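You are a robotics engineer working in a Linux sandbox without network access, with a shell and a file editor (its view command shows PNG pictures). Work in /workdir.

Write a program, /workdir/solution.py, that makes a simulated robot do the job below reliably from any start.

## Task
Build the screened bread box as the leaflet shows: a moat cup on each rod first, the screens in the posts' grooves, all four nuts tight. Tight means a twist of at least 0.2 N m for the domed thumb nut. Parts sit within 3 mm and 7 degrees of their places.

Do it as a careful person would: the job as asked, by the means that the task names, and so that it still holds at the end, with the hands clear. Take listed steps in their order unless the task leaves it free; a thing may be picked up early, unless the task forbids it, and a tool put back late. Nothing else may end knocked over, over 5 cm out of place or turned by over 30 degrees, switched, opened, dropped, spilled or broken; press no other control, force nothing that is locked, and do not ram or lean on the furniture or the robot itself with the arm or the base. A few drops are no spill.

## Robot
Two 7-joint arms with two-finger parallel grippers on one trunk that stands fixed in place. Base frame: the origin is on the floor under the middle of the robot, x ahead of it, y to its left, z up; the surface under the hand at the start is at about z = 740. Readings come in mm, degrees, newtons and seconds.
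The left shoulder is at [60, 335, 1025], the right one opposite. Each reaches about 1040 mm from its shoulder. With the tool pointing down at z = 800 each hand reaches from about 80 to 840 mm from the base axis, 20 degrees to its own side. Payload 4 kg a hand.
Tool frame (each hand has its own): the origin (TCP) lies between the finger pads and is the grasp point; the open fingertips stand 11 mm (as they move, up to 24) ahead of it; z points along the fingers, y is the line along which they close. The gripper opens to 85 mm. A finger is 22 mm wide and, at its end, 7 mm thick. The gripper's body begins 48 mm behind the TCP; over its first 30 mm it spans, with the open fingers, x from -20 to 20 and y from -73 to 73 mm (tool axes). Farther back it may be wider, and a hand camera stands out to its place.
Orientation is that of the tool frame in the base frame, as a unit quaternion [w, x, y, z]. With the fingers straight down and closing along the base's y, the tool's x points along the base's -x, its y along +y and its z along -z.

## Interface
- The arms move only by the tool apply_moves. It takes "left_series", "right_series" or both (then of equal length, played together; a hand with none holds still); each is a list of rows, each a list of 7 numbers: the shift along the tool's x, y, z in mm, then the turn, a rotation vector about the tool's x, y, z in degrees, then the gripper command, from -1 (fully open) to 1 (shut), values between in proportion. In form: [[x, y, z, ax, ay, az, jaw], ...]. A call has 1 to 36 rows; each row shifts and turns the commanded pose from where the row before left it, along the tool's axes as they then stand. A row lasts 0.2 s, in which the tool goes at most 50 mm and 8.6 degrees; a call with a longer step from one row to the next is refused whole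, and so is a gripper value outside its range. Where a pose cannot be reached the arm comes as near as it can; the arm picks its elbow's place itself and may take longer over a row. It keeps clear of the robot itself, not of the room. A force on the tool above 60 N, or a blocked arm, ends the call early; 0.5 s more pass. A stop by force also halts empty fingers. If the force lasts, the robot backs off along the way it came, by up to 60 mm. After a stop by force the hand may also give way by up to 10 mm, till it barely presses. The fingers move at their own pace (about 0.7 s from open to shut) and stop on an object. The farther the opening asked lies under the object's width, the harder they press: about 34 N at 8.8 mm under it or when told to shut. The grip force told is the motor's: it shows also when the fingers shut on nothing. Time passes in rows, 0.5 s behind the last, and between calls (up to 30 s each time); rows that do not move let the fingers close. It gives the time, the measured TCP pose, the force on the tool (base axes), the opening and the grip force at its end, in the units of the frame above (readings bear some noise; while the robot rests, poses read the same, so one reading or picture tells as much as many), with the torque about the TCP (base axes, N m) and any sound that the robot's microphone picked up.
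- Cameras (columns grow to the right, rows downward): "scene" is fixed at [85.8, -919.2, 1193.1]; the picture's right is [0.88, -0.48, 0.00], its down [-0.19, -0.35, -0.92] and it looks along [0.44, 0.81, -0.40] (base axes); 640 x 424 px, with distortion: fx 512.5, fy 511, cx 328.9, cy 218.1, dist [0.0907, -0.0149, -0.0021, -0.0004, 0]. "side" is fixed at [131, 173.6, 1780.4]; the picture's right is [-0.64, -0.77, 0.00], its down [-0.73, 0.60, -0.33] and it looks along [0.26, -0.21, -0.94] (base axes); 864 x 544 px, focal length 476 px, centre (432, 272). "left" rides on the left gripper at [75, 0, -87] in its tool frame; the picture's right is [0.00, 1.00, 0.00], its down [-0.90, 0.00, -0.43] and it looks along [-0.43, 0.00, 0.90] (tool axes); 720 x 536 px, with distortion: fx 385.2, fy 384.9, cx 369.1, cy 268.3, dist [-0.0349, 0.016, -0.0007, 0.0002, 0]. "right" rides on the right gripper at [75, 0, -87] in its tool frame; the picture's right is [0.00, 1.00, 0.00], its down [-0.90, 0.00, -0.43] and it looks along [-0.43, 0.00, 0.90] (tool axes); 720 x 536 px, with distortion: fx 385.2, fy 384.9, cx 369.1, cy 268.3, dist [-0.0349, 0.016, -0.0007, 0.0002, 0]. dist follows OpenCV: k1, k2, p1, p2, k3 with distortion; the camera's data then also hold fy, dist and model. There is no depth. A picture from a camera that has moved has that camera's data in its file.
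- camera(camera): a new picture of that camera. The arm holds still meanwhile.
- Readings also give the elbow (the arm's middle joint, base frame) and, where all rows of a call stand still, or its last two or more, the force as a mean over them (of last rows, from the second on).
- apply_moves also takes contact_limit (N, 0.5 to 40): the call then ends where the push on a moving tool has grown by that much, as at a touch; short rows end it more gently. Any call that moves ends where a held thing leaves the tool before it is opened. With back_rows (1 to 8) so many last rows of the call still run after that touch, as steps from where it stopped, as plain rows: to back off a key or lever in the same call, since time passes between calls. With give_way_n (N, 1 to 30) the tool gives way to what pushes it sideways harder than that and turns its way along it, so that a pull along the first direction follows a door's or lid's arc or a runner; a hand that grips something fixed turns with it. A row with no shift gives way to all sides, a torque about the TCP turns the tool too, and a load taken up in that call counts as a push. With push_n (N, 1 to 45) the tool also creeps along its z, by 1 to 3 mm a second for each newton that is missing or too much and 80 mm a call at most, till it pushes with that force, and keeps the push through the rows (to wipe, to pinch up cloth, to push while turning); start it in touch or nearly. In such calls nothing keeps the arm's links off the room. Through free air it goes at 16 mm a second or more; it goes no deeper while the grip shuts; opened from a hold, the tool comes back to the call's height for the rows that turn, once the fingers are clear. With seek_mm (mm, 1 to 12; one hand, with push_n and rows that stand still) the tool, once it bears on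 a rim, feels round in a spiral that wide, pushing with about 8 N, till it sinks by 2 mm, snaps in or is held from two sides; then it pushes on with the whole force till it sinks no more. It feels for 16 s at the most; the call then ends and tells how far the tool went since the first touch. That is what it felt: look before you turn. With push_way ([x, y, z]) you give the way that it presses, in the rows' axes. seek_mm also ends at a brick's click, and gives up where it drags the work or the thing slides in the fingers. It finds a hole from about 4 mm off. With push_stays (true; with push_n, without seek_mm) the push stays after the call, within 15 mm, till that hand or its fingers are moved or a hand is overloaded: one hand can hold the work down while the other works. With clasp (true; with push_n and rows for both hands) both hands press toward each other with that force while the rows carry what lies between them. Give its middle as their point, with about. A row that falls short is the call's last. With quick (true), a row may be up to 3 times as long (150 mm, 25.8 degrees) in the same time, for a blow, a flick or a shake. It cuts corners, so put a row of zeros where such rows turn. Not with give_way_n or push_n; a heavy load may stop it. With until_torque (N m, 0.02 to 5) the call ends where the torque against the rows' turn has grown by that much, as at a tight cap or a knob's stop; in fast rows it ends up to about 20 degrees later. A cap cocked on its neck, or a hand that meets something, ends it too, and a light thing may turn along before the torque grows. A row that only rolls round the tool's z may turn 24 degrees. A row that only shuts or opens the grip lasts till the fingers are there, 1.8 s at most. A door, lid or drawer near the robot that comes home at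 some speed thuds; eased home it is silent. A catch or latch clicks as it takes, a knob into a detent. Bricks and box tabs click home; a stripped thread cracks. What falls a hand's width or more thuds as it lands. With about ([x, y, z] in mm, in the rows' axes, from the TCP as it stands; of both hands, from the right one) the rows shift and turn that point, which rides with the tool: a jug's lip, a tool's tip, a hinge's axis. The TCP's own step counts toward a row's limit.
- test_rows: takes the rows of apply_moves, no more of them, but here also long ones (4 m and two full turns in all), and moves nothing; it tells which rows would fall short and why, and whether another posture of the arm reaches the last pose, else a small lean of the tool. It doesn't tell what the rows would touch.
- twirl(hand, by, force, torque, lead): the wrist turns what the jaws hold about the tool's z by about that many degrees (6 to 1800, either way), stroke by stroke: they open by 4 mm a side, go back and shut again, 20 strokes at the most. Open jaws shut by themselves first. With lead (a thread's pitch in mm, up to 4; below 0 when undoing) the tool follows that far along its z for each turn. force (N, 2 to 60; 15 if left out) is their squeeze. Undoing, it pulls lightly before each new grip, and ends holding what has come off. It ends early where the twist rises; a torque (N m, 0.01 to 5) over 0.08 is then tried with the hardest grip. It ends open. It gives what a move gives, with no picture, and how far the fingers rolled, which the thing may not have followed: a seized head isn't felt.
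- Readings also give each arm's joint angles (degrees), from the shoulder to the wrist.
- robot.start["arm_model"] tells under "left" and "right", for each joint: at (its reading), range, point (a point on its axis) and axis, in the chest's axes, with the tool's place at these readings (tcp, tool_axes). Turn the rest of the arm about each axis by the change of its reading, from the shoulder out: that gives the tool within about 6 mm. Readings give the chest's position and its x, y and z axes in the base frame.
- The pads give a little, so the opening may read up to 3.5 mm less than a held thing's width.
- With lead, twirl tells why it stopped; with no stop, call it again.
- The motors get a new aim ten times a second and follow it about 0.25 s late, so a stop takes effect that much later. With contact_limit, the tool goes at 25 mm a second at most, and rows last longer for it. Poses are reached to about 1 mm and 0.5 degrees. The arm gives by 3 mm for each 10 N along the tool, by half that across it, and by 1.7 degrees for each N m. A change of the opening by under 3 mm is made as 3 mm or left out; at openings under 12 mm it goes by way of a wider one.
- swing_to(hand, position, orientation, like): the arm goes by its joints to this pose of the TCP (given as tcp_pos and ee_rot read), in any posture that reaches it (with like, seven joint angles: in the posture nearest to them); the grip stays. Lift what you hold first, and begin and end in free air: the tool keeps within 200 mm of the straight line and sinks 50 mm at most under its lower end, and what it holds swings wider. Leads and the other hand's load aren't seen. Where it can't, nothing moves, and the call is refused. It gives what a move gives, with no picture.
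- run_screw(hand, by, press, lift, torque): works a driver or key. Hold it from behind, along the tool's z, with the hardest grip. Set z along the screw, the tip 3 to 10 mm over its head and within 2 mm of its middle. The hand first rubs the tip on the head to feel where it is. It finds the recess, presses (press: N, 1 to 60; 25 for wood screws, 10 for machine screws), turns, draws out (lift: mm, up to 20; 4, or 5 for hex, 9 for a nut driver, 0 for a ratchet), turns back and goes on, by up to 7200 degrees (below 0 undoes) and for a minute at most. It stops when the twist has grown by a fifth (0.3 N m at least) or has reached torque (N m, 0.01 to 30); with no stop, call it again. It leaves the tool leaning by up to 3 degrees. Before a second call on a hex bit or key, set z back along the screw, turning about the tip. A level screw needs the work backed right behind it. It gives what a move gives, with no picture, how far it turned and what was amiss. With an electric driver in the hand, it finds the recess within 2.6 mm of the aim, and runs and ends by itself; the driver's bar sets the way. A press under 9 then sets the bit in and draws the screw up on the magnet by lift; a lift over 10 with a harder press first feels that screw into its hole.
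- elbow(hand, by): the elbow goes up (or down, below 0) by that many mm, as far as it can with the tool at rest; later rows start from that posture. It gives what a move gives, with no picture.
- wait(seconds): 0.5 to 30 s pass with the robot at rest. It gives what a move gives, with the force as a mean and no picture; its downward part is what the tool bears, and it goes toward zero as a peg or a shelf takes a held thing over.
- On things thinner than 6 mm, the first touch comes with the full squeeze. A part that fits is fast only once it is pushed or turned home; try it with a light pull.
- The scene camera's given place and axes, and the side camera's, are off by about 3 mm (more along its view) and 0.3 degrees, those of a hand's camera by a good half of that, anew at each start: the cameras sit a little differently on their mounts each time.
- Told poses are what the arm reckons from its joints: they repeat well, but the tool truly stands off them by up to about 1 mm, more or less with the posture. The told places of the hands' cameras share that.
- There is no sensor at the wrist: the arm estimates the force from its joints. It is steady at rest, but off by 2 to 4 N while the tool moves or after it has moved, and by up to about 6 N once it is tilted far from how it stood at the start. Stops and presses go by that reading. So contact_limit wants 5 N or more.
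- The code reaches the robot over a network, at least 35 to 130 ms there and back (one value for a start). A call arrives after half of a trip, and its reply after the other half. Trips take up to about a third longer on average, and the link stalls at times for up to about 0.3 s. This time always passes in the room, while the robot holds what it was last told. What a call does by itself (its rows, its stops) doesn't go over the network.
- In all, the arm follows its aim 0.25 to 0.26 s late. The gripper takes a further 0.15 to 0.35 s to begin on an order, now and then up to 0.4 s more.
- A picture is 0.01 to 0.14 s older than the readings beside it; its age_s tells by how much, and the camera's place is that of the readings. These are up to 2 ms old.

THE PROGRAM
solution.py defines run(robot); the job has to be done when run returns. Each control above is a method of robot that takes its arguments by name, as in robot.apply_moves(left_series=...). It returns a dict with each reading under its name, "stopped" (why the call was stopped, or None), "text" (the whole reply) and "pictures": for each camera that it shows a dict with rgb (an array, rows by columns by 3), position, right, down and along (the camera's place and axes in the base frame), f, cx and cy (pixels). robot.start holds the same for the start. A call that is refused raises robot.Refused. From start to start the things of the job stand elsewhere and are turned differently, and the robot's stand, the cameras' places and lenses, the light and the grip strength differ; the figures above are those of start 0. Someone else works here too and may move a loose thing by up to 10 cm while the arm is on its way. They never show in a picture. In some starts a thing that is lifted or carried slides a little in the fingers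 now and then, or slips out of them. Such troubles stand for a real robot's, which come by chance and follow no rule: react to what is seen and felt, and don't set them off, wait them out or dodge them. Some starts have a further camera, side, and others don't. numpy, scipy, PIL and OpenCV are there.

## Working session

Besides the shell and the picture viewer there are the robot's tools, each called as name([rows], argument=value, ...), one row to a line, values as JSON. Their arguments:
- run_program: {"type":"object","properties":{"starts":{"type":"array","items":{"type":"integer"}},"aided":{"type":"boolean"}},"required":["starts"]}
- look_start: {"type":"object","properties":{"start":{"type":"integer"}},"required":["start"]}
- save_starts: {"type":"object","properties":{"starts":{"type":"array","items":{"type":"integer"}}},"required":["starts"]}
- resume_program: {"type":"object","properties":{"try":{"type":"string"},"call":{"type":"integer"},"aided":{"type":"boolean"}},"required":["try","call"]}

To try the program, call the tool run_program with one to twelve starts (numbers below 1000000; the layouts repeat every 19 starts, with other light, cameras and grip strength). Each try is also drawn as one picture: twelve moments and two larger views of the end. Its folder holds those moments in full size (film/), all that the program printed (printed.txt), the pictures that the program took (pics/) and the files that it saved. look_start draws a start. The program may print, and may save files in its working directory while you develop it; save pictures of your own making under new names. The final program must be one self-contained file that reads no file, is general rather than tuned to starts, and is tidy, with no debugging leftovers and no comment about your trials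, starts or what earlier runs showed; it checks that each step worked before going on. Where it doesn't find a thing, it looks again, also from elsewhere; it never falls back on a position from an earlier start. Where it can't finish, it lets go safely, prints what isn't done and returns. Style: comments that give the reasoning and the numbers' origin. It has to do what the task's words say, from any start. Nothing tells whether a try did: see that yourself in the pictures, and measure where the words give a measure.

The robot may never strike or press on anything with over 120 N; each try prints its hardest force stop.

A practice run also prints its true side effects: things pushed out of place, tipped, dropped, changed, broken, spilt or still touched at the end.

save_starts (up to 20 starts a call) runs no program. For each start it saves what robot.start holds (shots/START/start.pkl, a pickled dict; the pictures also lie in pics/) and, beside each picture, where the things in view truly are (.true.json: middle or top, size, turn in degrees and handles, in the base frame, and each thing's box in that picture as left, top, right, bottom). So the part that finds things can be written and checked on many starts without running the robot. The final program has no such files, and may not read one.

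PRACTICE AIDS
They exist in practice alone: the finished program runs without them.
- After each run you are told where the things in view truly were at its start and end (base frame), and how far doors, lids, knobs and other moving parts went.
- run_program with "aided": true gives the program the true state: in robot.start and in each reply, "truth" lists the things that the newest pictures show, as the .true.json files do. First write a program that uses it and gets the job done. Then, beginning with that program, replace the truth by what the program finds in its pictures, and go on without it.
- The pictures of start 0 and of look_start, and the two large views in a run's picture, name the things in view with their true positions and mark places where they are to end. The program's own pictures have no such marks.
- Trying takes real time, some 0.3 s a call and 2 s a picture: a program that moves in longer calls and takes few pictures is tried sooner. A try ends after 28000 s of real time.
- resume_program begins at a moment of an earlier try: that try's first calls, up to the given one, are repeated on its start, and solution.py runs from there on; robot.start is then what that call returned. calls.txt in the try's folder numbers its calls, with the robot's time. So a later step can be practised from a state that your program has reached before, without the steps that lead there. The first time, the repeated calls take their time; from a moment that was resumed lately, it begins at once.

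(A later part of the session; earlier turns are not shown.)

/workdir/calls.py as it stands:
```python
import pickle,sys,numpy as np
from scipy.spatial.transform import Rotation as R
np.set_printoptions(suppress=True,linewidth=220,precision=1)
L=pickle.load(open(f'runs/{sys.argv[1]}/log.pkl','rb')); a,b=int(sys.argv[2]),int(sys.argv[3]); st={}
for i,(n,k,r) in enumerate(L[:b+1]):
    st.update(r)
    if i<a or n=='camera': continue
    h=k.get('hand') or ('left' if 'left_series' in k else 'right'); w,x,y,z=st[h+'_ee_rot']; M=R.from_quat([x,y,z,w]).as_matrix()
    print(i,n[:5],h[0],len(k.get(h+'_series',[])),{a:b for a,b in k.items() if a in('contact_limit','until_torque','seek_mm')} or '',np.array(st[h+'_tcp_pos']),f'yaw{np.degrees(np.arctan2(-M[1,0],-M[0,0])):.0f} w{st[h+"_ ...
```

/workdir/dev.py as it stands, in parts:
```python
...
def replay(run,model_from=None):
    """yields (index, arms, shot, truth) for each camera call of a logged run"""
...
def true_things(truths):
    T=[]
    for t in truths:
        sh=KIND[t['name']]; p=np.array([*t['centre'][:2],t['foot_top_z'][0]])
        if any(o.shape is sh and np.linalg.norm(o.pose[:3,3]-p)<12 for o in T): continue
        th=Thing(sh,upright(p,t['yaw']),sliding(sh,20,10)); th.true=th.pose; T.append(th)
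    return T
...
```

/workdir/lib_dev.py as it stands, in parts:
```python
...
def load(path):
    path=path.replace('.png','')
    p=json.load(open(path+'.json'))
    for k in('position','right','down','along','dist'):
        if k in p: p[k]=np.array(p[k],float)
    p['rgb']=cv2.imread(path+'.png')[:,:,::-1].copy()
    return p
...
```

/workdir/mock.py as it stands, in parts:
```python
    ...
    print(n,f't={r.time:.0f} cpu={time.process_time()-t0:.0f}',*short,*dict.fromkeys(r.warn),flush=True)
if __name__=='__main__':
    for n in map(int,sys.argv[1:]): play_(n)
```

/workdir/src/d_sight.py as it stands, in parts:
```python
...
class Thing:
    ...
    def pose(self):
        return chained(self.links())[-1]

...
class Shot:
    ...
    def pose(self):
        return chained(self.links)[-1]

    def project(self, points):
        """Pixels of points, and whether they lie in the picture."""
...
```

run_program(starts=[9,12,3,5], aided=true)

```text
start 9: the program ran to its end; ended at 605 s after 252 calls; force stops 0; side effects: none; picture: runs/028_start9/film.png
truly, at the start (base frame, mm): bread box plinth middle [532.0, -6.0, 831.0], turned -92.0 degrees; rimmed floor board middle [594.0, 305.0, 768.0], turned -87.0 degrees; green roof board middle [560.0, -270.0, 769.0], turned -82.0 degrees; moat cup middle [331.0, -133.0, 756.0], turned -90.0 degrees; grooved post middle [403.0, -186.0, 792.0], turned -119.0 degrees; moat cup middle [339.0, -202.0, 756.0], turned -103.0 degrees; grooved post middle [412.0, -247.0, 792.0], turned 113.0 degrees; moat cup middle [354.0, -291.0, 756.0], turned -102.0 degrees; grooved post middle [429.0, -298.0, 792.0], turned 12.0 degrees; moat cup middle [324.0, -383.0, 756.0], turned -57.0 degrees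; grooved post middle [407.0, -411.0, 792.0], turned 171.0 degrees; long fly screen middle [436.0, 283.0, 798.0], turned -112.0 degrees; long fly screen middle [404.0, 295.0, 798.0], turned -112.0 degrees; short fly screen middle [373.0, 308.0, 798.0], turned -112.0 degrees; short fly screen middle [341.0, 321.0, 798.0], turned -112.0 degrees; domed thumb nut middle [355.0, 111.0, 750.0], turned 53.0 degrees
truly, at the end (base frame, mm): bread box plinth middle [533.0, -6.0, 831.0], turned -92.0 degrees; rimmed floor board middle [594.0, 305.0, 768.0], turned -87.0 degrees; green roof board middle [561.0, -270.0, 769.0], turned -83.0 degrees; moat cup middle [304.0, -76.0, 756.0], turned -29.0 degrees; grooved post middle [295.0, -158.0, 751.0], turned -19.0 degrees; moat cup middle [334.0, -202.0, 756.0], turned -104.0 degrees; grooved post middle [383.0, -199.0, 751.0], turned -130.0 degrees; moat cup middle [354.0, -291.0, 756.0], turned -102.0 degrees; grooved post middle [403.0, -361.0, 751.0], turned -43.0 degrees; moat cup middle [324.0, -383.0, 756.0], turned -57.0 degrees; grooved post middle [393.0, 53.0, 792.0], turned 180.0 degrees; long fly screen middle [483.0, 263.0, 778.0], turned -112.0 degrees; long fly screen middle [404.0, 295.0, 798.0], turned -112.0 degrees; short fly screen middle [373.0, 308.0, 798.0], turned -112.0 degrees; short fly screen middle [341.0, 321.0, 798.0], turned -112.0 degrees; domed thumb nut middle [355.0, 111.0, 750.0], turned 53.0 degrees

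start 12: the program ran to its end; ended at 482 s after 190 calls; force stops 0; side effects: none; picture: runs/028_start12/film.png
truly, at the start (base frame, mm): bread box plinth middle [662.0, -1.0, 831.0], turned -90.0 degrees; rimmed floor board middle [718.0, 251.0, 768.0], turned -92.0 degrees; green roof board middle [694.0, -249.0, 769.0], turned -89.0 degrees; moat cup middle [508.0, -96.0, 756.0], turned 138.0 degrees; grooved post middle [577.0, -153.0, 792.0], turned -82.0 degrees; moat cup middle [495.0, -185.0, 756.0], turned -78.0 degrees; grooved post middle [568.0, -231.0, 792.0], turned 78.0 degrees; moat cup middle [510.0, -312.0, 756.0], turned -107.0 degrees; grooved post middle [570.0, -300.0, 792.0], turned 5.0 degrees; moat cup middle [499.0, -396.0, 756.0], turned 101.0 degrees; grooved post middle [591.0, -386.0, 792.0], turned 162.0 degrees; long fly screen middle [577.0, 266.0, 798.0], turned -83.0 degrees; long fly screen middle [543.0, 262.0, 798.0], turned -83.0 degrees; short fly screen middle [510.0, 258.0, 798.0], turned -83.0 degrees; short fly screen middle [476.0, 253.0, 798.0], turned -83.0 degrees; domed thumb nut middle [464.0, 108.0, 750.0], turned 168.0 degrees
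truly, at the end (base frame, mm): bread box plinth middle [662.0, -1.0, 831.0], turned -90.0 degrees; rimmed floor board middle [718.0, 251.0, 768.0], turned -92.0 degrees; green roof board middle [694.0, -249.0, 769.0], turned -89.0 degrees; moat cup middle [499.0, -99.0, 756.0], turned 119.0 degrees; grooved post middle [577.0, -153.0, 792.0], turned -82.0 degrees; moat cup middle [495.0, -185.0, 756.0], turned -78.0 degrees; grooved post middle [568.0, -232.0, 792.0], turned 78.0 degrees; moat cup middle [510.0, -312.0, 756.0], turned -107.0 degrees; grooved post middle [570.0, -299.0, 792.0], turned 4.0 degrees; moat cup middle [499.0, -396.0, 756.0], turned 101.0 degrees; grooved post middle [591.0, -386.0, 792.0], turned 162.0 degrees; long fly screen middle [577.0, 263.0, 798.0], turned -82.0 degrees; long fly screen middle [543.0, 262.0, 798.0], turned -83.0 degrees; short fly screen middle [510.0, 258.0, 798.0], turned -83.0 degrees; short fly screen middle [476.0, 253.0, 798.0], turned -83.0 degrees; domed thumb nut middle [462.0, 110.0, 750.0], turned 168.0 degrees

start 3: the program ran to its end; ended at 526 s after 211 calls; force stops 0; side effects: none; picture: runs/028_start3/film.png
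truly, at the start (base frame, mm): bread box plinth middle [571.0, -56.0, 831.0], turned -91.0 degrees; rimmed floor board middle [579.0, 235.0, 768.0], turned -79.0 degrees; green roof board middle [590.0, -305.0, 769.0], turned -86.0 degrees; moat cup middle [399.0, -157.0, 756.0], turned 71.0 degrees; grooved post middle [468.0, -277.0, 792.0], turned -92.0 degrees; moat cup middle [359.0, -296.0, 756.0], turned -86.0 degrees; grooved post middle [336.0, -167.0, 792.0], turned 99.0 degrees; moat cup middle [319.0, -391.0, 756.0], turned -79.0 degrees; grooved post middle [424.0, -276.0, 792.0], turned 10.0 degrees; moat cup middle [519.0, -466.0, 756.0], turned 162.0 degrees; grooved post middle [432.0, -417.0, 792.0], turned -156.0 degrees; long fly screen middle [425.0, 271.0, 798.0], turned -89.0 degrees; long fly screen middle [391.0, 270.0, 798.0], turned -89.0 degrees; short fly screen middle [357.0, 270.0, 798.0], turned -89.0 degrees; short fly screen middle [323.0, 269.0, 798.0], turned -89.0 degrees; domed thumb nut middle [387.0, 5.0, 750.0], turned -47.0 degrees
truly, at the end (base frame, mm): bread box plinth middle [571.0, -56.0, 831.0], turned -91.0 degrees; rimmed floor board middle [579.0, 235.0, 768.0], turned -79.0 degrees; green roof board middle [590.0, -305.0, 769.0], turned -86.0 degrees; moat cup middle [399.0, -157.0, 756.0], turned 71.0 degrees; grooved post middle [468.0, -277.0, 792.0], turned -92.0 degrees; moat cup middle [359.0, -296.0, 756.0], turned -86.0 degrees; grooved post middle [461.0, 114.0, 792.0], turned 91.0 degrees; moat cup middle [319.0, -391.0, 756.0], turned -79.0 degrees; grooved post middle [424.0, -276.0, 792.0], turned 10.0 degrees; moat cup middle [486.0, -423.0, 766.0], turned 151.0 degrees; grooved post middle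 [432.0, -417.0, 792.0], turned -156.0 degrees; long fly screen middle [431.0, 268.0, 798.0], turned -89.0 degrees; long fly screen middle [391.0, 270.0, 798.0], turned -89.0 degrees; short fly screen middle [357.0, 270.0, 798.0], turned -89.0 degrees; short fly screen middle [323.0, 269.0, 798.0], turned -89.0 degrees; domed thumb nut middle [387.0, 5.0, 750.0], turned -47.0 degrees

start 5: the program ran to its end; ended at 538 s after 215 calls; force stops 0; side effects: fs nut1 on the floor; picture: runs/028_start5/film.png
truly, at the start (base frame, mm): bread box plinth middle [481.0, 4.0, 831.0], turned -88.0 degrees; rimmed floor board middle [520.0, 293.0, 768.0], turned -93.0 degrees; green roof board middle [509.0, -278.0, 769.0], turned -85.0 degrees; moat cup middle [276.0, -106.0, 756.0], turned -61.0 degrees; grooved post middle [337.0, -127.0, 792.0], turned -86.0 degrees; moat cup middle [305.0, -190.0, 756.0], turned -85.0 degrees; grooved post middle [367.0, -238.0, 792.0], turned 69.0 degrees; moat cup middle [280.0, -268.0, 756.0], turned -81.0 degrees; grooved post middle [352.0, -289.0, 792.0], turned -26.0 degrees; moat cup middle [352.0, -430.0, 756.0], turned -96.0 degrees; grooved post middle [291.0, -325.0, 792.0], turned 156.0 degrees; long fly screen middle [378.0, 325.0, 798.0], turned -89.0 degrees; long fly screen middle [344.0, 324.0, 798.0], turned -89.0 degrees; short fly screen middle [310.0, 323.0, 798.0], turned -89.0 degrees; short fly screen middle [276.0, 322.0, 798.0], turned -89.0 degrees; domed thumb nut middle [404.0, 178.0, 750.0], turned 104.0 degrees
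truly, at the end (base frame, mm): bread box plinth middle [481.0, 4.0, 831.0], turned -88.0 degrees; rimmed floor board middle [520.0, 293.0, 768.0], turned -93.0 degrees; green roof board middle [509.0, -278.0, 769.0], turned -85.0 degrees; moat cup middle [276.0, -106.0, 756.0], turned -61.0 degrees; grooved post middle [337.0, -132.0, 792.0], turned -85.0 degrees; moat cup middle [305.0, -190.0, 756.0], turned -85.0 degrees; grooved post middle [291.0, 142.0, 792.0], turned 0.0 degrees; moat cup middle [327.0, -254.0, 756.0], turned -72.0 degrees; grooved post middle [375.0, -313.0, 792.0], turned -93.0 degrees; moat cup middle [352.0, -430.0, 756.0], turned -96.0 degrees; grooved post middle [291.0, -326.0, 792.0], turned 157.0 degrees; long fly screen middle [378.0, 312.0, 798.0], turned -89.0 degrees; long fly screen middle [344.0, 324.0, 798.0], turned -89.0 degrees; short fly screen middle [310.0, 323.0, 798.0], turned -89.0 degrees; short fly screen middle [276.0, 322.0, 798.0], turned -89.0 degrees; domed thumb nut middle [404.0, 178.0, 750.0], turned 104.0 degrees
```

```bash
cd /workdir; for s in 9 12 3 5; do echo == $s; grep -E " (way|dropped|trouble|STOP|survey|sunk|refused) |Error" runs/028_start$s/notes.txt | awk '{ $2=""; $4=""; print }' | sed -E -e 's/(plint|floor|roof|short)\([^)]*\) //g' -e 's/  +/ /g' | cut -c1-330; done
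```

```text
== 9
31 t70 survey long (433,283,68) long (402,295,68) post(401,-186,-119) post(406,-411,172) post(411,-248,114) post(427,-298,12) cup(337,-203,-0) cup(353,-292,0) cup(329,-134,0) cup(322,-384,0) nut(367,45,-8) nut(375,-32,-12) nut(404,157,1) nut(353,111,-14)
31 t70 way what=post arm=left at=[ 411. -248. 740.] seat=0 to=[597. -99. 796.] worth=-11
44 t130 dropped what=post at=[ 410. -248. 780.]
75 t194 survey long (403,295,68) long (434,282,68) post(401,-186,-119) post(406,-411,171) falle(444,289,68) falle(413,285,67) cup(337,-203,-0) cup(329,-134,-0) cup(353,-291,-0) cup(322,-384,-0) nut(404,157,0) nut(367,45,-8) nut(375,-32,-14) nut(353,111,14)
75 t194 trouble what=there is no way for a fallen post to its seat
76 t228 trouble what=there is no way for a fallen post to its seat
76 t228 trouble what=there is no way for a fallen post to its seat
76 t228 way what=cup arm=left at=[ 329. -134. 740.] seat=3 to=[604. 81. 756.] worth=-1
88 t253 dropped what=cup at=[ 327. -135. 890.]
92 t263 way what=nut arm=right at=[367. 45. 740.] seat=0 to=[598. -99. 909.] worth=3
104 t284 dropped what=nut at=[367. 44. 890.]
108 t292 way what=post arm=left at=[ 401. -187. 740.] seat=2 to=[465. 87. 796.] worth=-12
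120 t315 dropped what=post at=[ 401. -186. 860.]
151 t376 survey long (433,283,68) long (402,295,68) falle(401,-361,47) falle(408,-230,171) falle(438,-291,128) falle(459,-454,148) cup(353,-292,-0) cup(334,-201,-0) cup(302,-77,0) cup(322,-384,0) nut(375,-32,-14) nut(404,157,2) nut(353,111,-15) nut(396,-5,2)
151 t376 way what=fallen post arm=right at=[ 459. -454. 740.] seat=None to=[391. 65. 792.] worth=-24
160 t420 sunk mm=0.0
168 t436 way what=fallen post arm=right at=[ 408. -230. 739.] seat=None to=[ 411. -165. 792.] worth=-29
181 t461 sunk mm=0.0
182 t465 STOP why=stopped in row 19 (right hand): the held thing left the tool; the commanded pose is now the measured one
182 t465 trouble what=the right hand did not arrive: stopped in row 19 (right hand): the held thing left the tool; the com
186 t474 way what=fallen post arm=left at=[ 437. -291. 739.] seat=None to=[ 313. -144. 792.] worth=-19
195 t497 sunk mm=0.0
203 t511 trouble what=the post is not where it was
209 t524 way what=long screen arm=left at=[434. 283. 746.] seat=1 to=[461. -4. 796.] worth=-17
221 t545 dropped what=long screen at=[433. 285. 851.]
252 t605 survey long (402,295,68) long (379,326,68) post(392,53,180) falle(382,-200,140) falle(294,-159,70) falle(402,-361,47) cup(333,-203,-0) cup(353,-292,-0) cup(302,-77,0) cup(323,-384,-0) nut(375,-32,-13) nut(404,157,0) nut(353,111,12) nut(396,-6,-12)
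== 12
31 t69 survey long (578,268,97) long (544,263,97) post(568,-231,79) post(591,-386,163) post(577,-152,-82) post(570,-299,5) cup(508,-96,-0) cup(509,-312,0) cup(495,-185,-0) cup(499,-396,-0) nut(505,-8,3) nut(520,98,3) nut(464,110,-11) nut(444,156,12)
31 t69 way what=post arm=right at=[ 570. -299. 740.] seat=1 to=[592. -90. 796.] worth=-7
43 t128 dropped what=post at=[ 569. -297. 780.]
74 t193 survey long (577,268,97) long (543,263,97) post(591,-385,163) post(577,-152,-83) post(569,-298,4) post(568,-231,79) cup(508,-95,0) cup(495,-185,-0) cup(499,-395,-0) cup(509,-311,-0) nut(520,98,4) nut(464,110,-12) nut(505,-8,3) nut(444,156,13)
74 t193 way what=cup arm=left at=[508. -95. 740.] seat=3 to=[732. 90. 756.] worth=-1
87 t247 dropped what=cup at=[507. -92. 890.]
91 t257 way what=nut arm=left at=[520. 98. 740.] seat=2 to=[592. 91. 909.] worth=3
103 t281 dropped what=nut at=[518. 99. 890.]
107 t291 way what=post arm=right at=[ 568. -231. 740.] seat=1 to=[591. -90. 796.] worth=-7
115 t307 STOP why=stopped in row 5 (right hand): the held thing left the tool; the commanded pose is now the measured one
115 t307 trouble what=the right hand did not arrive: stopped in row 5 (right hand): the held thing left the tool; the comm
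146 t366 survey long (544,263,97) long (578,268,97) post(567,-231,78) post(570,-298,4) post(591,-385,163) post(577,-152,-82) cup(509,-312,-0) cup(495,-185,0) cup(499,-396,0) nut(456,71,-5) nut(505,-8,3) nut(444,157,12) nut(462,111,-12)
146 t366 way what=long screen arm=left at=[578. 268. 746.] seat=1 to=[592. -0. 796.] worth=-12
159 t421 dropped what=long screen at=[577. 270. 850.]
190 t482 survey long (544,264,97) long (578,265,97) post(567,-231,78) post(577,-152,-82) post(591,-386,162) post(570,-298,4) cup(495,-185,-0) cup(509,-312,-0) cup(499,-396,-0) nut(505,-8,4) nut(456,71,-5) nut(462,111,-13) nut(444,157,12)
== 3
31 t71 survey long (426,271,91) long (392,270,91) post(425,-276,11) post(469,-278,-91) post(337,-167,99) post(433,-417,-156) cup(360,-297,-0) cup(399,-157,-0) cup(320,-392,0) cup(521,-467,0) nut(388,5,-12) nut(329,-26,9) nut(404,-46,-14) nut(397,89,-15)
31 t71 way what=post arm=left at=[ 337. -167. 740.] seat=3 to=[644. 32. 796.] worth=-8
44 t132 dropped what=post at=[ 338. -168. 781.]
75 t202 survey long (392,270,91) long (426,271,91) post(425,-276,10) post(339,-167,100) post(469,-278,-92) post(433,-417,-157) cup(400,-157,0) cup(520,-466,0) cup(360,-297,-0) cup(320,-392,-0) nut(404,-46,-15) nut(388,5,-12) nut(329,-25,8) nut(397,89,-15)
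75 t202 way what=cup arm=right at=[ 520. -466. 740.] seat=0 to=[ 640. -148. 756.] worth=-1
87 t250 dropped what=cup at=[ 521. -466. 890.]
91 t259 way what=nut arm=left at=[404. -46. 740.] seat=2 to=[504. 35. 909.] worth=3
103 t281 dropped what=nut at=[405. -45. 891.]
107 t290 way what=post arm=left at=[ 339. -167. 740.] seat=3 to=[644. 32. 796.] worth=-8
119 t316 dropped what=post at=[ 339. -166. 859.]
150 t379 survey long (426,271,91) long (392,270,91) post(469,-278,-92) post(425,-276,10) post(433,-417,-156) falle(353,-233,132) cup(360,-297,0) cup(400,-157,-0) cup(320,-392,-0) nut(388,5,-13) nut(329,-25,8) nut(419,-81,-2) nut(398,89,-16)
150 t379 way what=fallen post arm=left at=[ 353. -233. 740.] seat=None to=[462. 103. 792.] worth=-22
160 t431 sunk mm=0.3
168 t449 way what=long screen arm=left at=[426. 271. 746.] seat=1 to=[502. -54. 796.] worth=-17
180 t465 dropped what=long screen at=[427. 272. 850.]
211 t526 survey long (392,270,91) long (323,249,91) post(462,114,0) post(469,-277,-92) post(425,-276,11) post(433,-417,-156) cup(360,-297,-0) cup(400,-157,-0) cup(320,-392,-0) nut(388,5,-12) nut(419,-81,-3) nut(329,-25,8) nut(398,89,-16)
== 5
31 t72 survey long (379,324,91) long (344,323,91) post(338,-128,-86) post(367,-238,69) post(352,-290,-26) post(292,-326,156) cup(276,-107,0) cup(280,-268,0) cup(352,-431,0) cup(305,-190,0) nut(404,177,-4) nut(313,45,6) nut(275,-24,2) nut(272,148,-8)
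31 t72 way what=post arm=left at=[ 338. -128. 740.] seat=2 to=[408. 91. 796.] worth=-12
44 t132 dropped what=post at=[ 338. -131. 780.]
75 t195 survey long (378,324,91) long (344,324,91) post(337,-133,-85) post(367,-238,69) post(292,-325,155) post(352,-290,-27) cup(276,-107,0) cup(280,-268,0) cup(353,-431,-0) cup(305,-190,-0) nut(404,178,-6) nut(313,45,7) nut(272,149,-8) nut(275,-24,2)
75 t195 way what=cup arm=left at=[ 280. -268. 740.] seat=0 to=[554. -84. 756.] worth=-9
88 t251 dropped what=cup at=[ 281. -270. 890.]
92 t262 way what=nut arm=right at=[272. 149. 740.] seat=0 to=[554. -83. 909.] worth=-1
104 t288 dropped what=nut at=[272. 145. 890.]
108 t300 way what=post arm=left at=[ 367. -238. 740.] seat=0 to=[554. -83. 796.] worth=-14
120 t324 dropped what=post at=[ 370. -239. 861.]
151 t384 survey long (379,324,91) long (345,323,91) post(337,-133,-85) post(375,-314,-93) post(291,-327,157) falle(356,-281,41) cup(327,-255,-0) cup(305,-191,0) cup(276,-107,0) cup(352,-431,-0) nut(275,-24,1) nut(313,45,6) nut(404,177,-4)
151 t384 way what=fallen post arm=right at=[ 356. -281. 740.] seat=None to=[291. 155. 792.] worth=-50
160 t429 sunk mm=0.0
168 t446 way what=long screen arm=left at=[378. 324. 746.] seat=0 to=[551. 6. 796.] worth=-19
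184 t477 dropped what=long screen at=[378. 320. 851.]
215 t538 survey long (344,323,91) long (380,312,91) post(292,142,-89) post(337,-133,-85) post(375,-314,-93) post(291,-327,157) cup(327,-255,-0) cup(305,-191,-0) cup(276,-107,0) cup(352,-431,0) nut(275,-24,3) nut(404,177,-5) nut(313,45,6)
```

View /workdir/runs/028_start9/film.png

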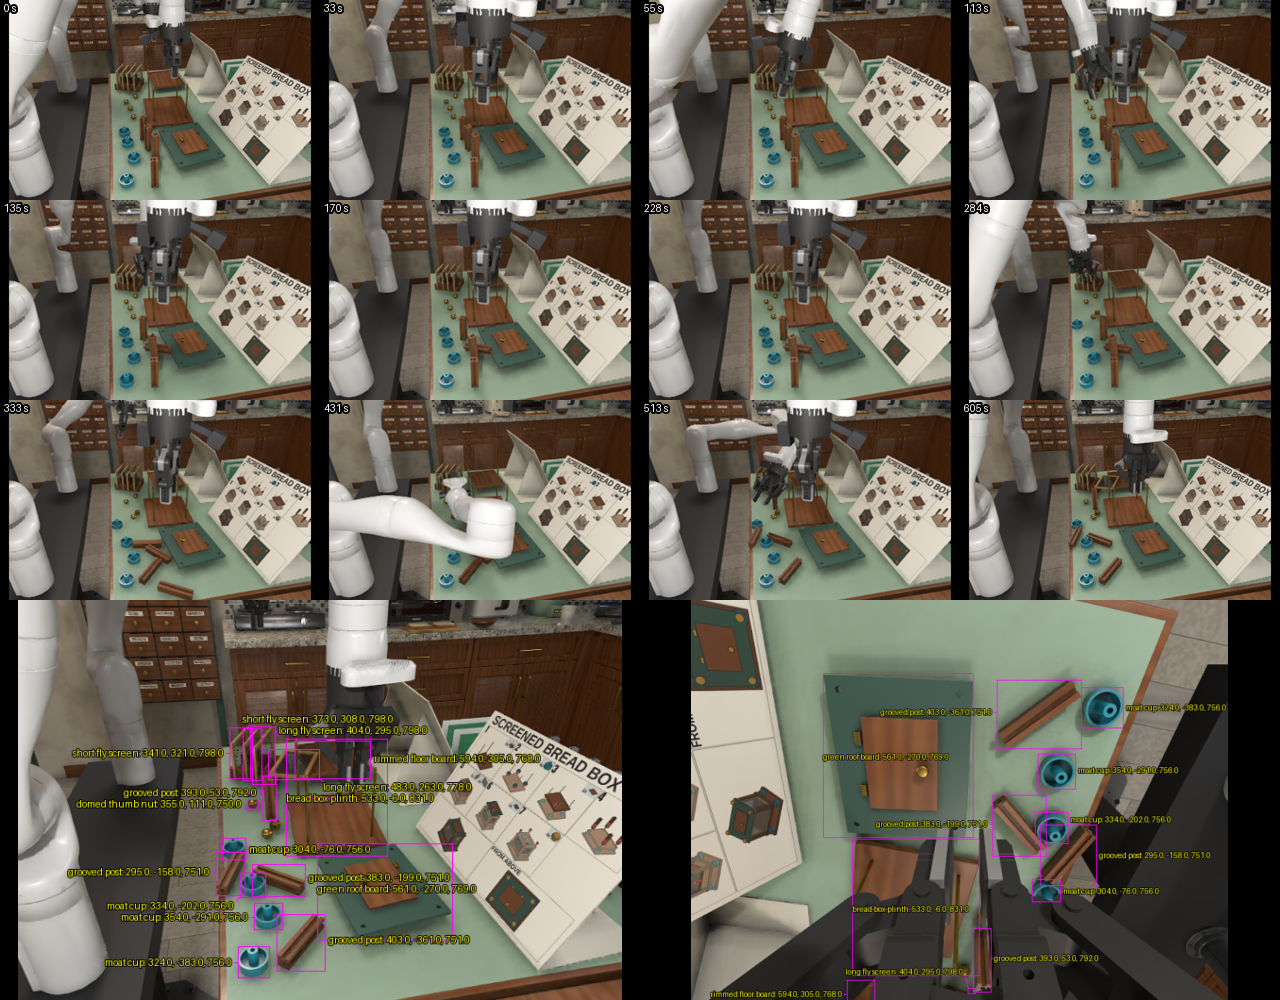

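```bash
cd /workdir; sed -n '/^ 168 /,/^ 203 .*trouble/p' runs/028_start9/notes.txt | cut -c1-250; python3 calls.py 028_start9 172 203 | cut -c1-150; python3 - <<'E'
import pickle
S=pickle.load(open('/workdir/runs/028_start9/snap.pkl','rb')); print([(s['tag'],s['call']) for s in S if 150<s['call']<205])
E
```

```text
 168 p48 t436 c179 way what=fallen post arm=right at=[ 408. -230.  739.] seat=None to=[ 411. -165.  792.] worth=-29
 175 p49 t452 c179 close near=[('plin', 57, (0.48)), ('roof', 96, (0.5)), ('fall', 123, (0.56)), ('fall', 87, (0.68)), ('fall', 103, (0.62)), ('cup', 83, (0.72)), ('cup', 138, (0.65)), ('cup', 20, (0.7)), ('cup', 212, (0.69)), ('nut', 113, (0.54)), (
 181 p50 t461 c180 measure match=[(97, (0.61))] built=[0.0] at=[ 407.9 -230.9  954.1] tilt=0.2 true-est=[ 2.1 -0.1] foot=955.0 plinth=[1.9 0.5]
 181 p50 t461 c180 sunk mm=0.0
 182 p50 t465 c180 STOP why=stopped in row 19 (right hand): the held thing left the tool; the commanded pose is now the measured one
 182 p50 t465 c180 trouble what=the right hand did not arrive: stopped in row 19 (right hand): the held thing left the tool; the com
 186 p50 t474 c184 way what=fallen post arm=left at=[ 437. -291.  739.] seat=None to=[ 313. -144.  792.] worth=-19
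 189 p51 t488 c184 close near=[('roof', 187, (0.71)), ('fall', 142, (0.63)), ('fall', 105, (0.64)), ('cup', 209, (0.7)), ('cup', 12, (0.4)), ('cup', 213, (0.69))] at=[ 438.2 -291.7  739.4] tilt=0.1 true-est=[0.8 1.7] foot=740.0 plinth=[1.9 0.5]
 195 p52 t497 c184 measure match=[(95, (0.55))] built=[0.0] at=[ 438.4 -292.3  953.6] tilt=0.7 true-est=[0.7 1.4] foot=954.0 plinth=[1.9 0.5]
 195 p52 t497 c184 sunk mm=0.0
 197 p53 t502 c185 measure match=[(99, (0.44))] built=[0.0] at=[ 312.  -142.9  951.6] tilt=89.8 true-est=[2.2 0.2] foot=901.0 plinth=[1.9 0.5]
 203 p54 t511 c185 close near=[('roof', 20, (0.51)), ('fall', 147, (0.75)), ('post', 174, (0.05)), ('cup', 226, (0.68)), ('cup', 31, (0.55)), ('cup', 39, (0.46)), ('cup', 214, (0.66))] at=[ 320.4 -138.2  740. ] tilt=0.0 true-est=[-25.4 -19.8] foot=74
 203 p54 t511 c185 trouble what=the post is not where it was
172 swing r 0  [ 424.9 -498.9 1115.7] yaw155 w31.9 [-0.  1. -0.]  
173 swing r 0  [ 450.9 -236.2  975.9] yaw171 w31.9 [ 2. -2.  1.]  
174 apply r 4  [ 451.  -236.2  823.5] yaw171 w31.9 [2. 0. 1.]  
176 apply r 1 {'contact_limit': 10} [ 452.3 -236.4  823. ] yaw171 w31.9 [ 1. -0. -1.]  
177 apply r 7 {'contact_limit': 10} [ 451.6 -236.4  768.4] yaw171 w31.9 [1. 1. 3.]  
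178 apply r 1  [ 451.7 -236.3  768.5] yaw171 w22.0 [2. 1. 3.]  
179 apply r 4  [ 451.9 -236.9  813.2] yaw171 w22.0 [ 1. -2. -1.]  
180 apply r 7  [ 451.6 -237.1  983. ] yaw171 w22.0 [ 1.  1. -0.]  
182 apply r 21  [ 414.4 -198.7  997.2] yaw-110 w0.0 [2. 3. 2.] stopped in row 19 (right hand): the held thing left the tool heard: thud
183 apply r 1  [ 414.3 -198.7  997.1] yaw-111 w11.9 [2. 2. 2.]  
184 apply r 6 {'contact_limit': 15} [ 411.2 -238.8 1017.5] yaw-110 w11.9 [2. 4. 2.]  
185 apply r 1  [ 411.2 -238.6 1017.4] yaw-111 w11.9 [2. 4. 2.]  
186 swing r 0  [ 425.2 -498.5 1115.7] yaw155 w11.9 [ 0.  2. -2.]  
187 swing l 0  [ 406.8 -252.3  976. ] yaw-52 w38.0 [-1.  0. -1.]  
188 apply l 4  [ 407.1 -252.   823.8] yaw-52 w31.9 [-1. -1.  1.]  
190 apply l 1 {'contact_limit': 10} [ 408.5 -252.2  822.5] yaw-52 w31.9 [-1. -1.  1.]  
191 apply l 7 {'contact_limit': 10} [ 408.5 -252.9  766.9] yaw-52 w31.9 [-1. -1.  1.]  
192 apply l 1  [ 408.9 -252.5  767.1] yaw-52 w22.0 [-0. -2.  1.]  
193 apply l 4  [ 409.2 -252.8  811.9] yaw-52 w22.0 [-2. -1. -2.]  
194 apply l 7  [ 408.8 -253.   981.2] yaw-52 w22.0 [ 0. -0. -1.]  
196 apply l 21  [ 333.6 -123.  1002.4] yaw45 w22.0 [ 1. -1. -1.]  
198 apply l 7  [ 333.2 -123.4  878.7] yaw45 w22.0 [ 0. -0. -0.]  
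199 apply l 15 {'contact_limit': 6} [ 333.3 -123.3  863. ] yaw45 w22.0 [ 0. -0.  1.] stopped in row 10 (left hand): the force on the tool changed 
200 apply l 9 {'contact_limit': 6} [ 333.6 -123.2  863. ] yaw45 w22.0 [1. 0. 0.] stopped in row 3 (left hand): the force on the tool changed  
201 apply l 1  [ 333.6 -123.2  863. ] yaw45 w32.5 [ 1.  0. -0.]  
202 apply l 5 {'contact_limit': 12} [ 333.2 -123.3  899.4] yaw45 w32.5 [ 0. -0. -2.]  heard: thud
[('survey', 151), ('close', 154), ('measure', 160), ('measure', 162), ('close', 167), ('close', 175), ('measure', 181), ('close', 189), ('measure', 195), ('measure', 197), ('close', 203)]
```

```bash
cd /workdir; cat > svy.py <<'E'
"""svy.py run call x y [k...]: crops of the survey that ended at a call, round a place"""
from dev import *
def survey_shots(run,call):
    R=[]
    for r in replay(run):
        if r[0]>call: break
        R.append(r)
    return R[-12:]
if __name__=='__main__':
  rows=[]
  for a in sys.argv[1:]:
    run,call,x,y=a.split(':'); R=survey_shots(run,int(call)); P=np.array([float(x),float(y),760]); ims=[]
    for i,arms,s,t in R:
        px,ok=s.project(P[None])
        if ok[0]:
            u,v=px[0].astype(int); im=np.pad(s.rgb[:,:,::-1],((110,110),(110,110),(0,0)))[v:v+220,u:u+220]; ims.append((np.linalg.norm(s.pose[:3,3]-P),cv2.resize(im,(330,330),interpolation=cv2.INTER_CUBIC)))
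    ims=[i for _,i in sorted(ims,key=lambda e:e[0])[:4]]; rows.append(np.hstack(ims+[ims[0]*0]*(4-len(ims))))
    print(a,{(t['name'][:7],*t['centre'],*t['foot_top_z'],t['yaw']) for r in R for t in r[3] if np.hypot(t['centre'][0]-P[0],t['centre'][1]-P[1])<80})
  cv2.imwrite('v1.png',np.vstack(rows))
E
python3 svy.py 028_start9:75:425:-280 028_start12:146:499:-99 028_start3:150:486:-423 028_start3:211:431:268
```

```text
028_start9:75:425:-280 {('grooved', 439.0, -279.0, 767.0, 740.0, 794.0, -177.0), ('moat cu', 354.0, -291.0, 756.0, 740.0, 772.0, -102.0), ('grooved', 421.0, -303.0, 793.0, 740.0, 846.0, 16.0)}
028_start12:146:499:-99 {('moat cu', 499.0, -99.0, 756.0, 740.0, 772.0, 119.0)}
028_start3:150:486:-423 {('moat cu', 486.0, -423.0, 766.0, 734.0, 799.0, 151.0), ('grooved', 432.0, -417.0, 792.0, 740.0, 845.0, -156.0)}
028_start3:211:431:268 {('long fl', 431.0, 268.0, 798.0, 746.0, 850.0, -89.0), ('short f', 357.0, 270.0, 798.0, 746.0, 850.0, -89.0), ('long fl', 391.0, 270.0, 798.0, 746.0, 850.0, -89.0)}
```

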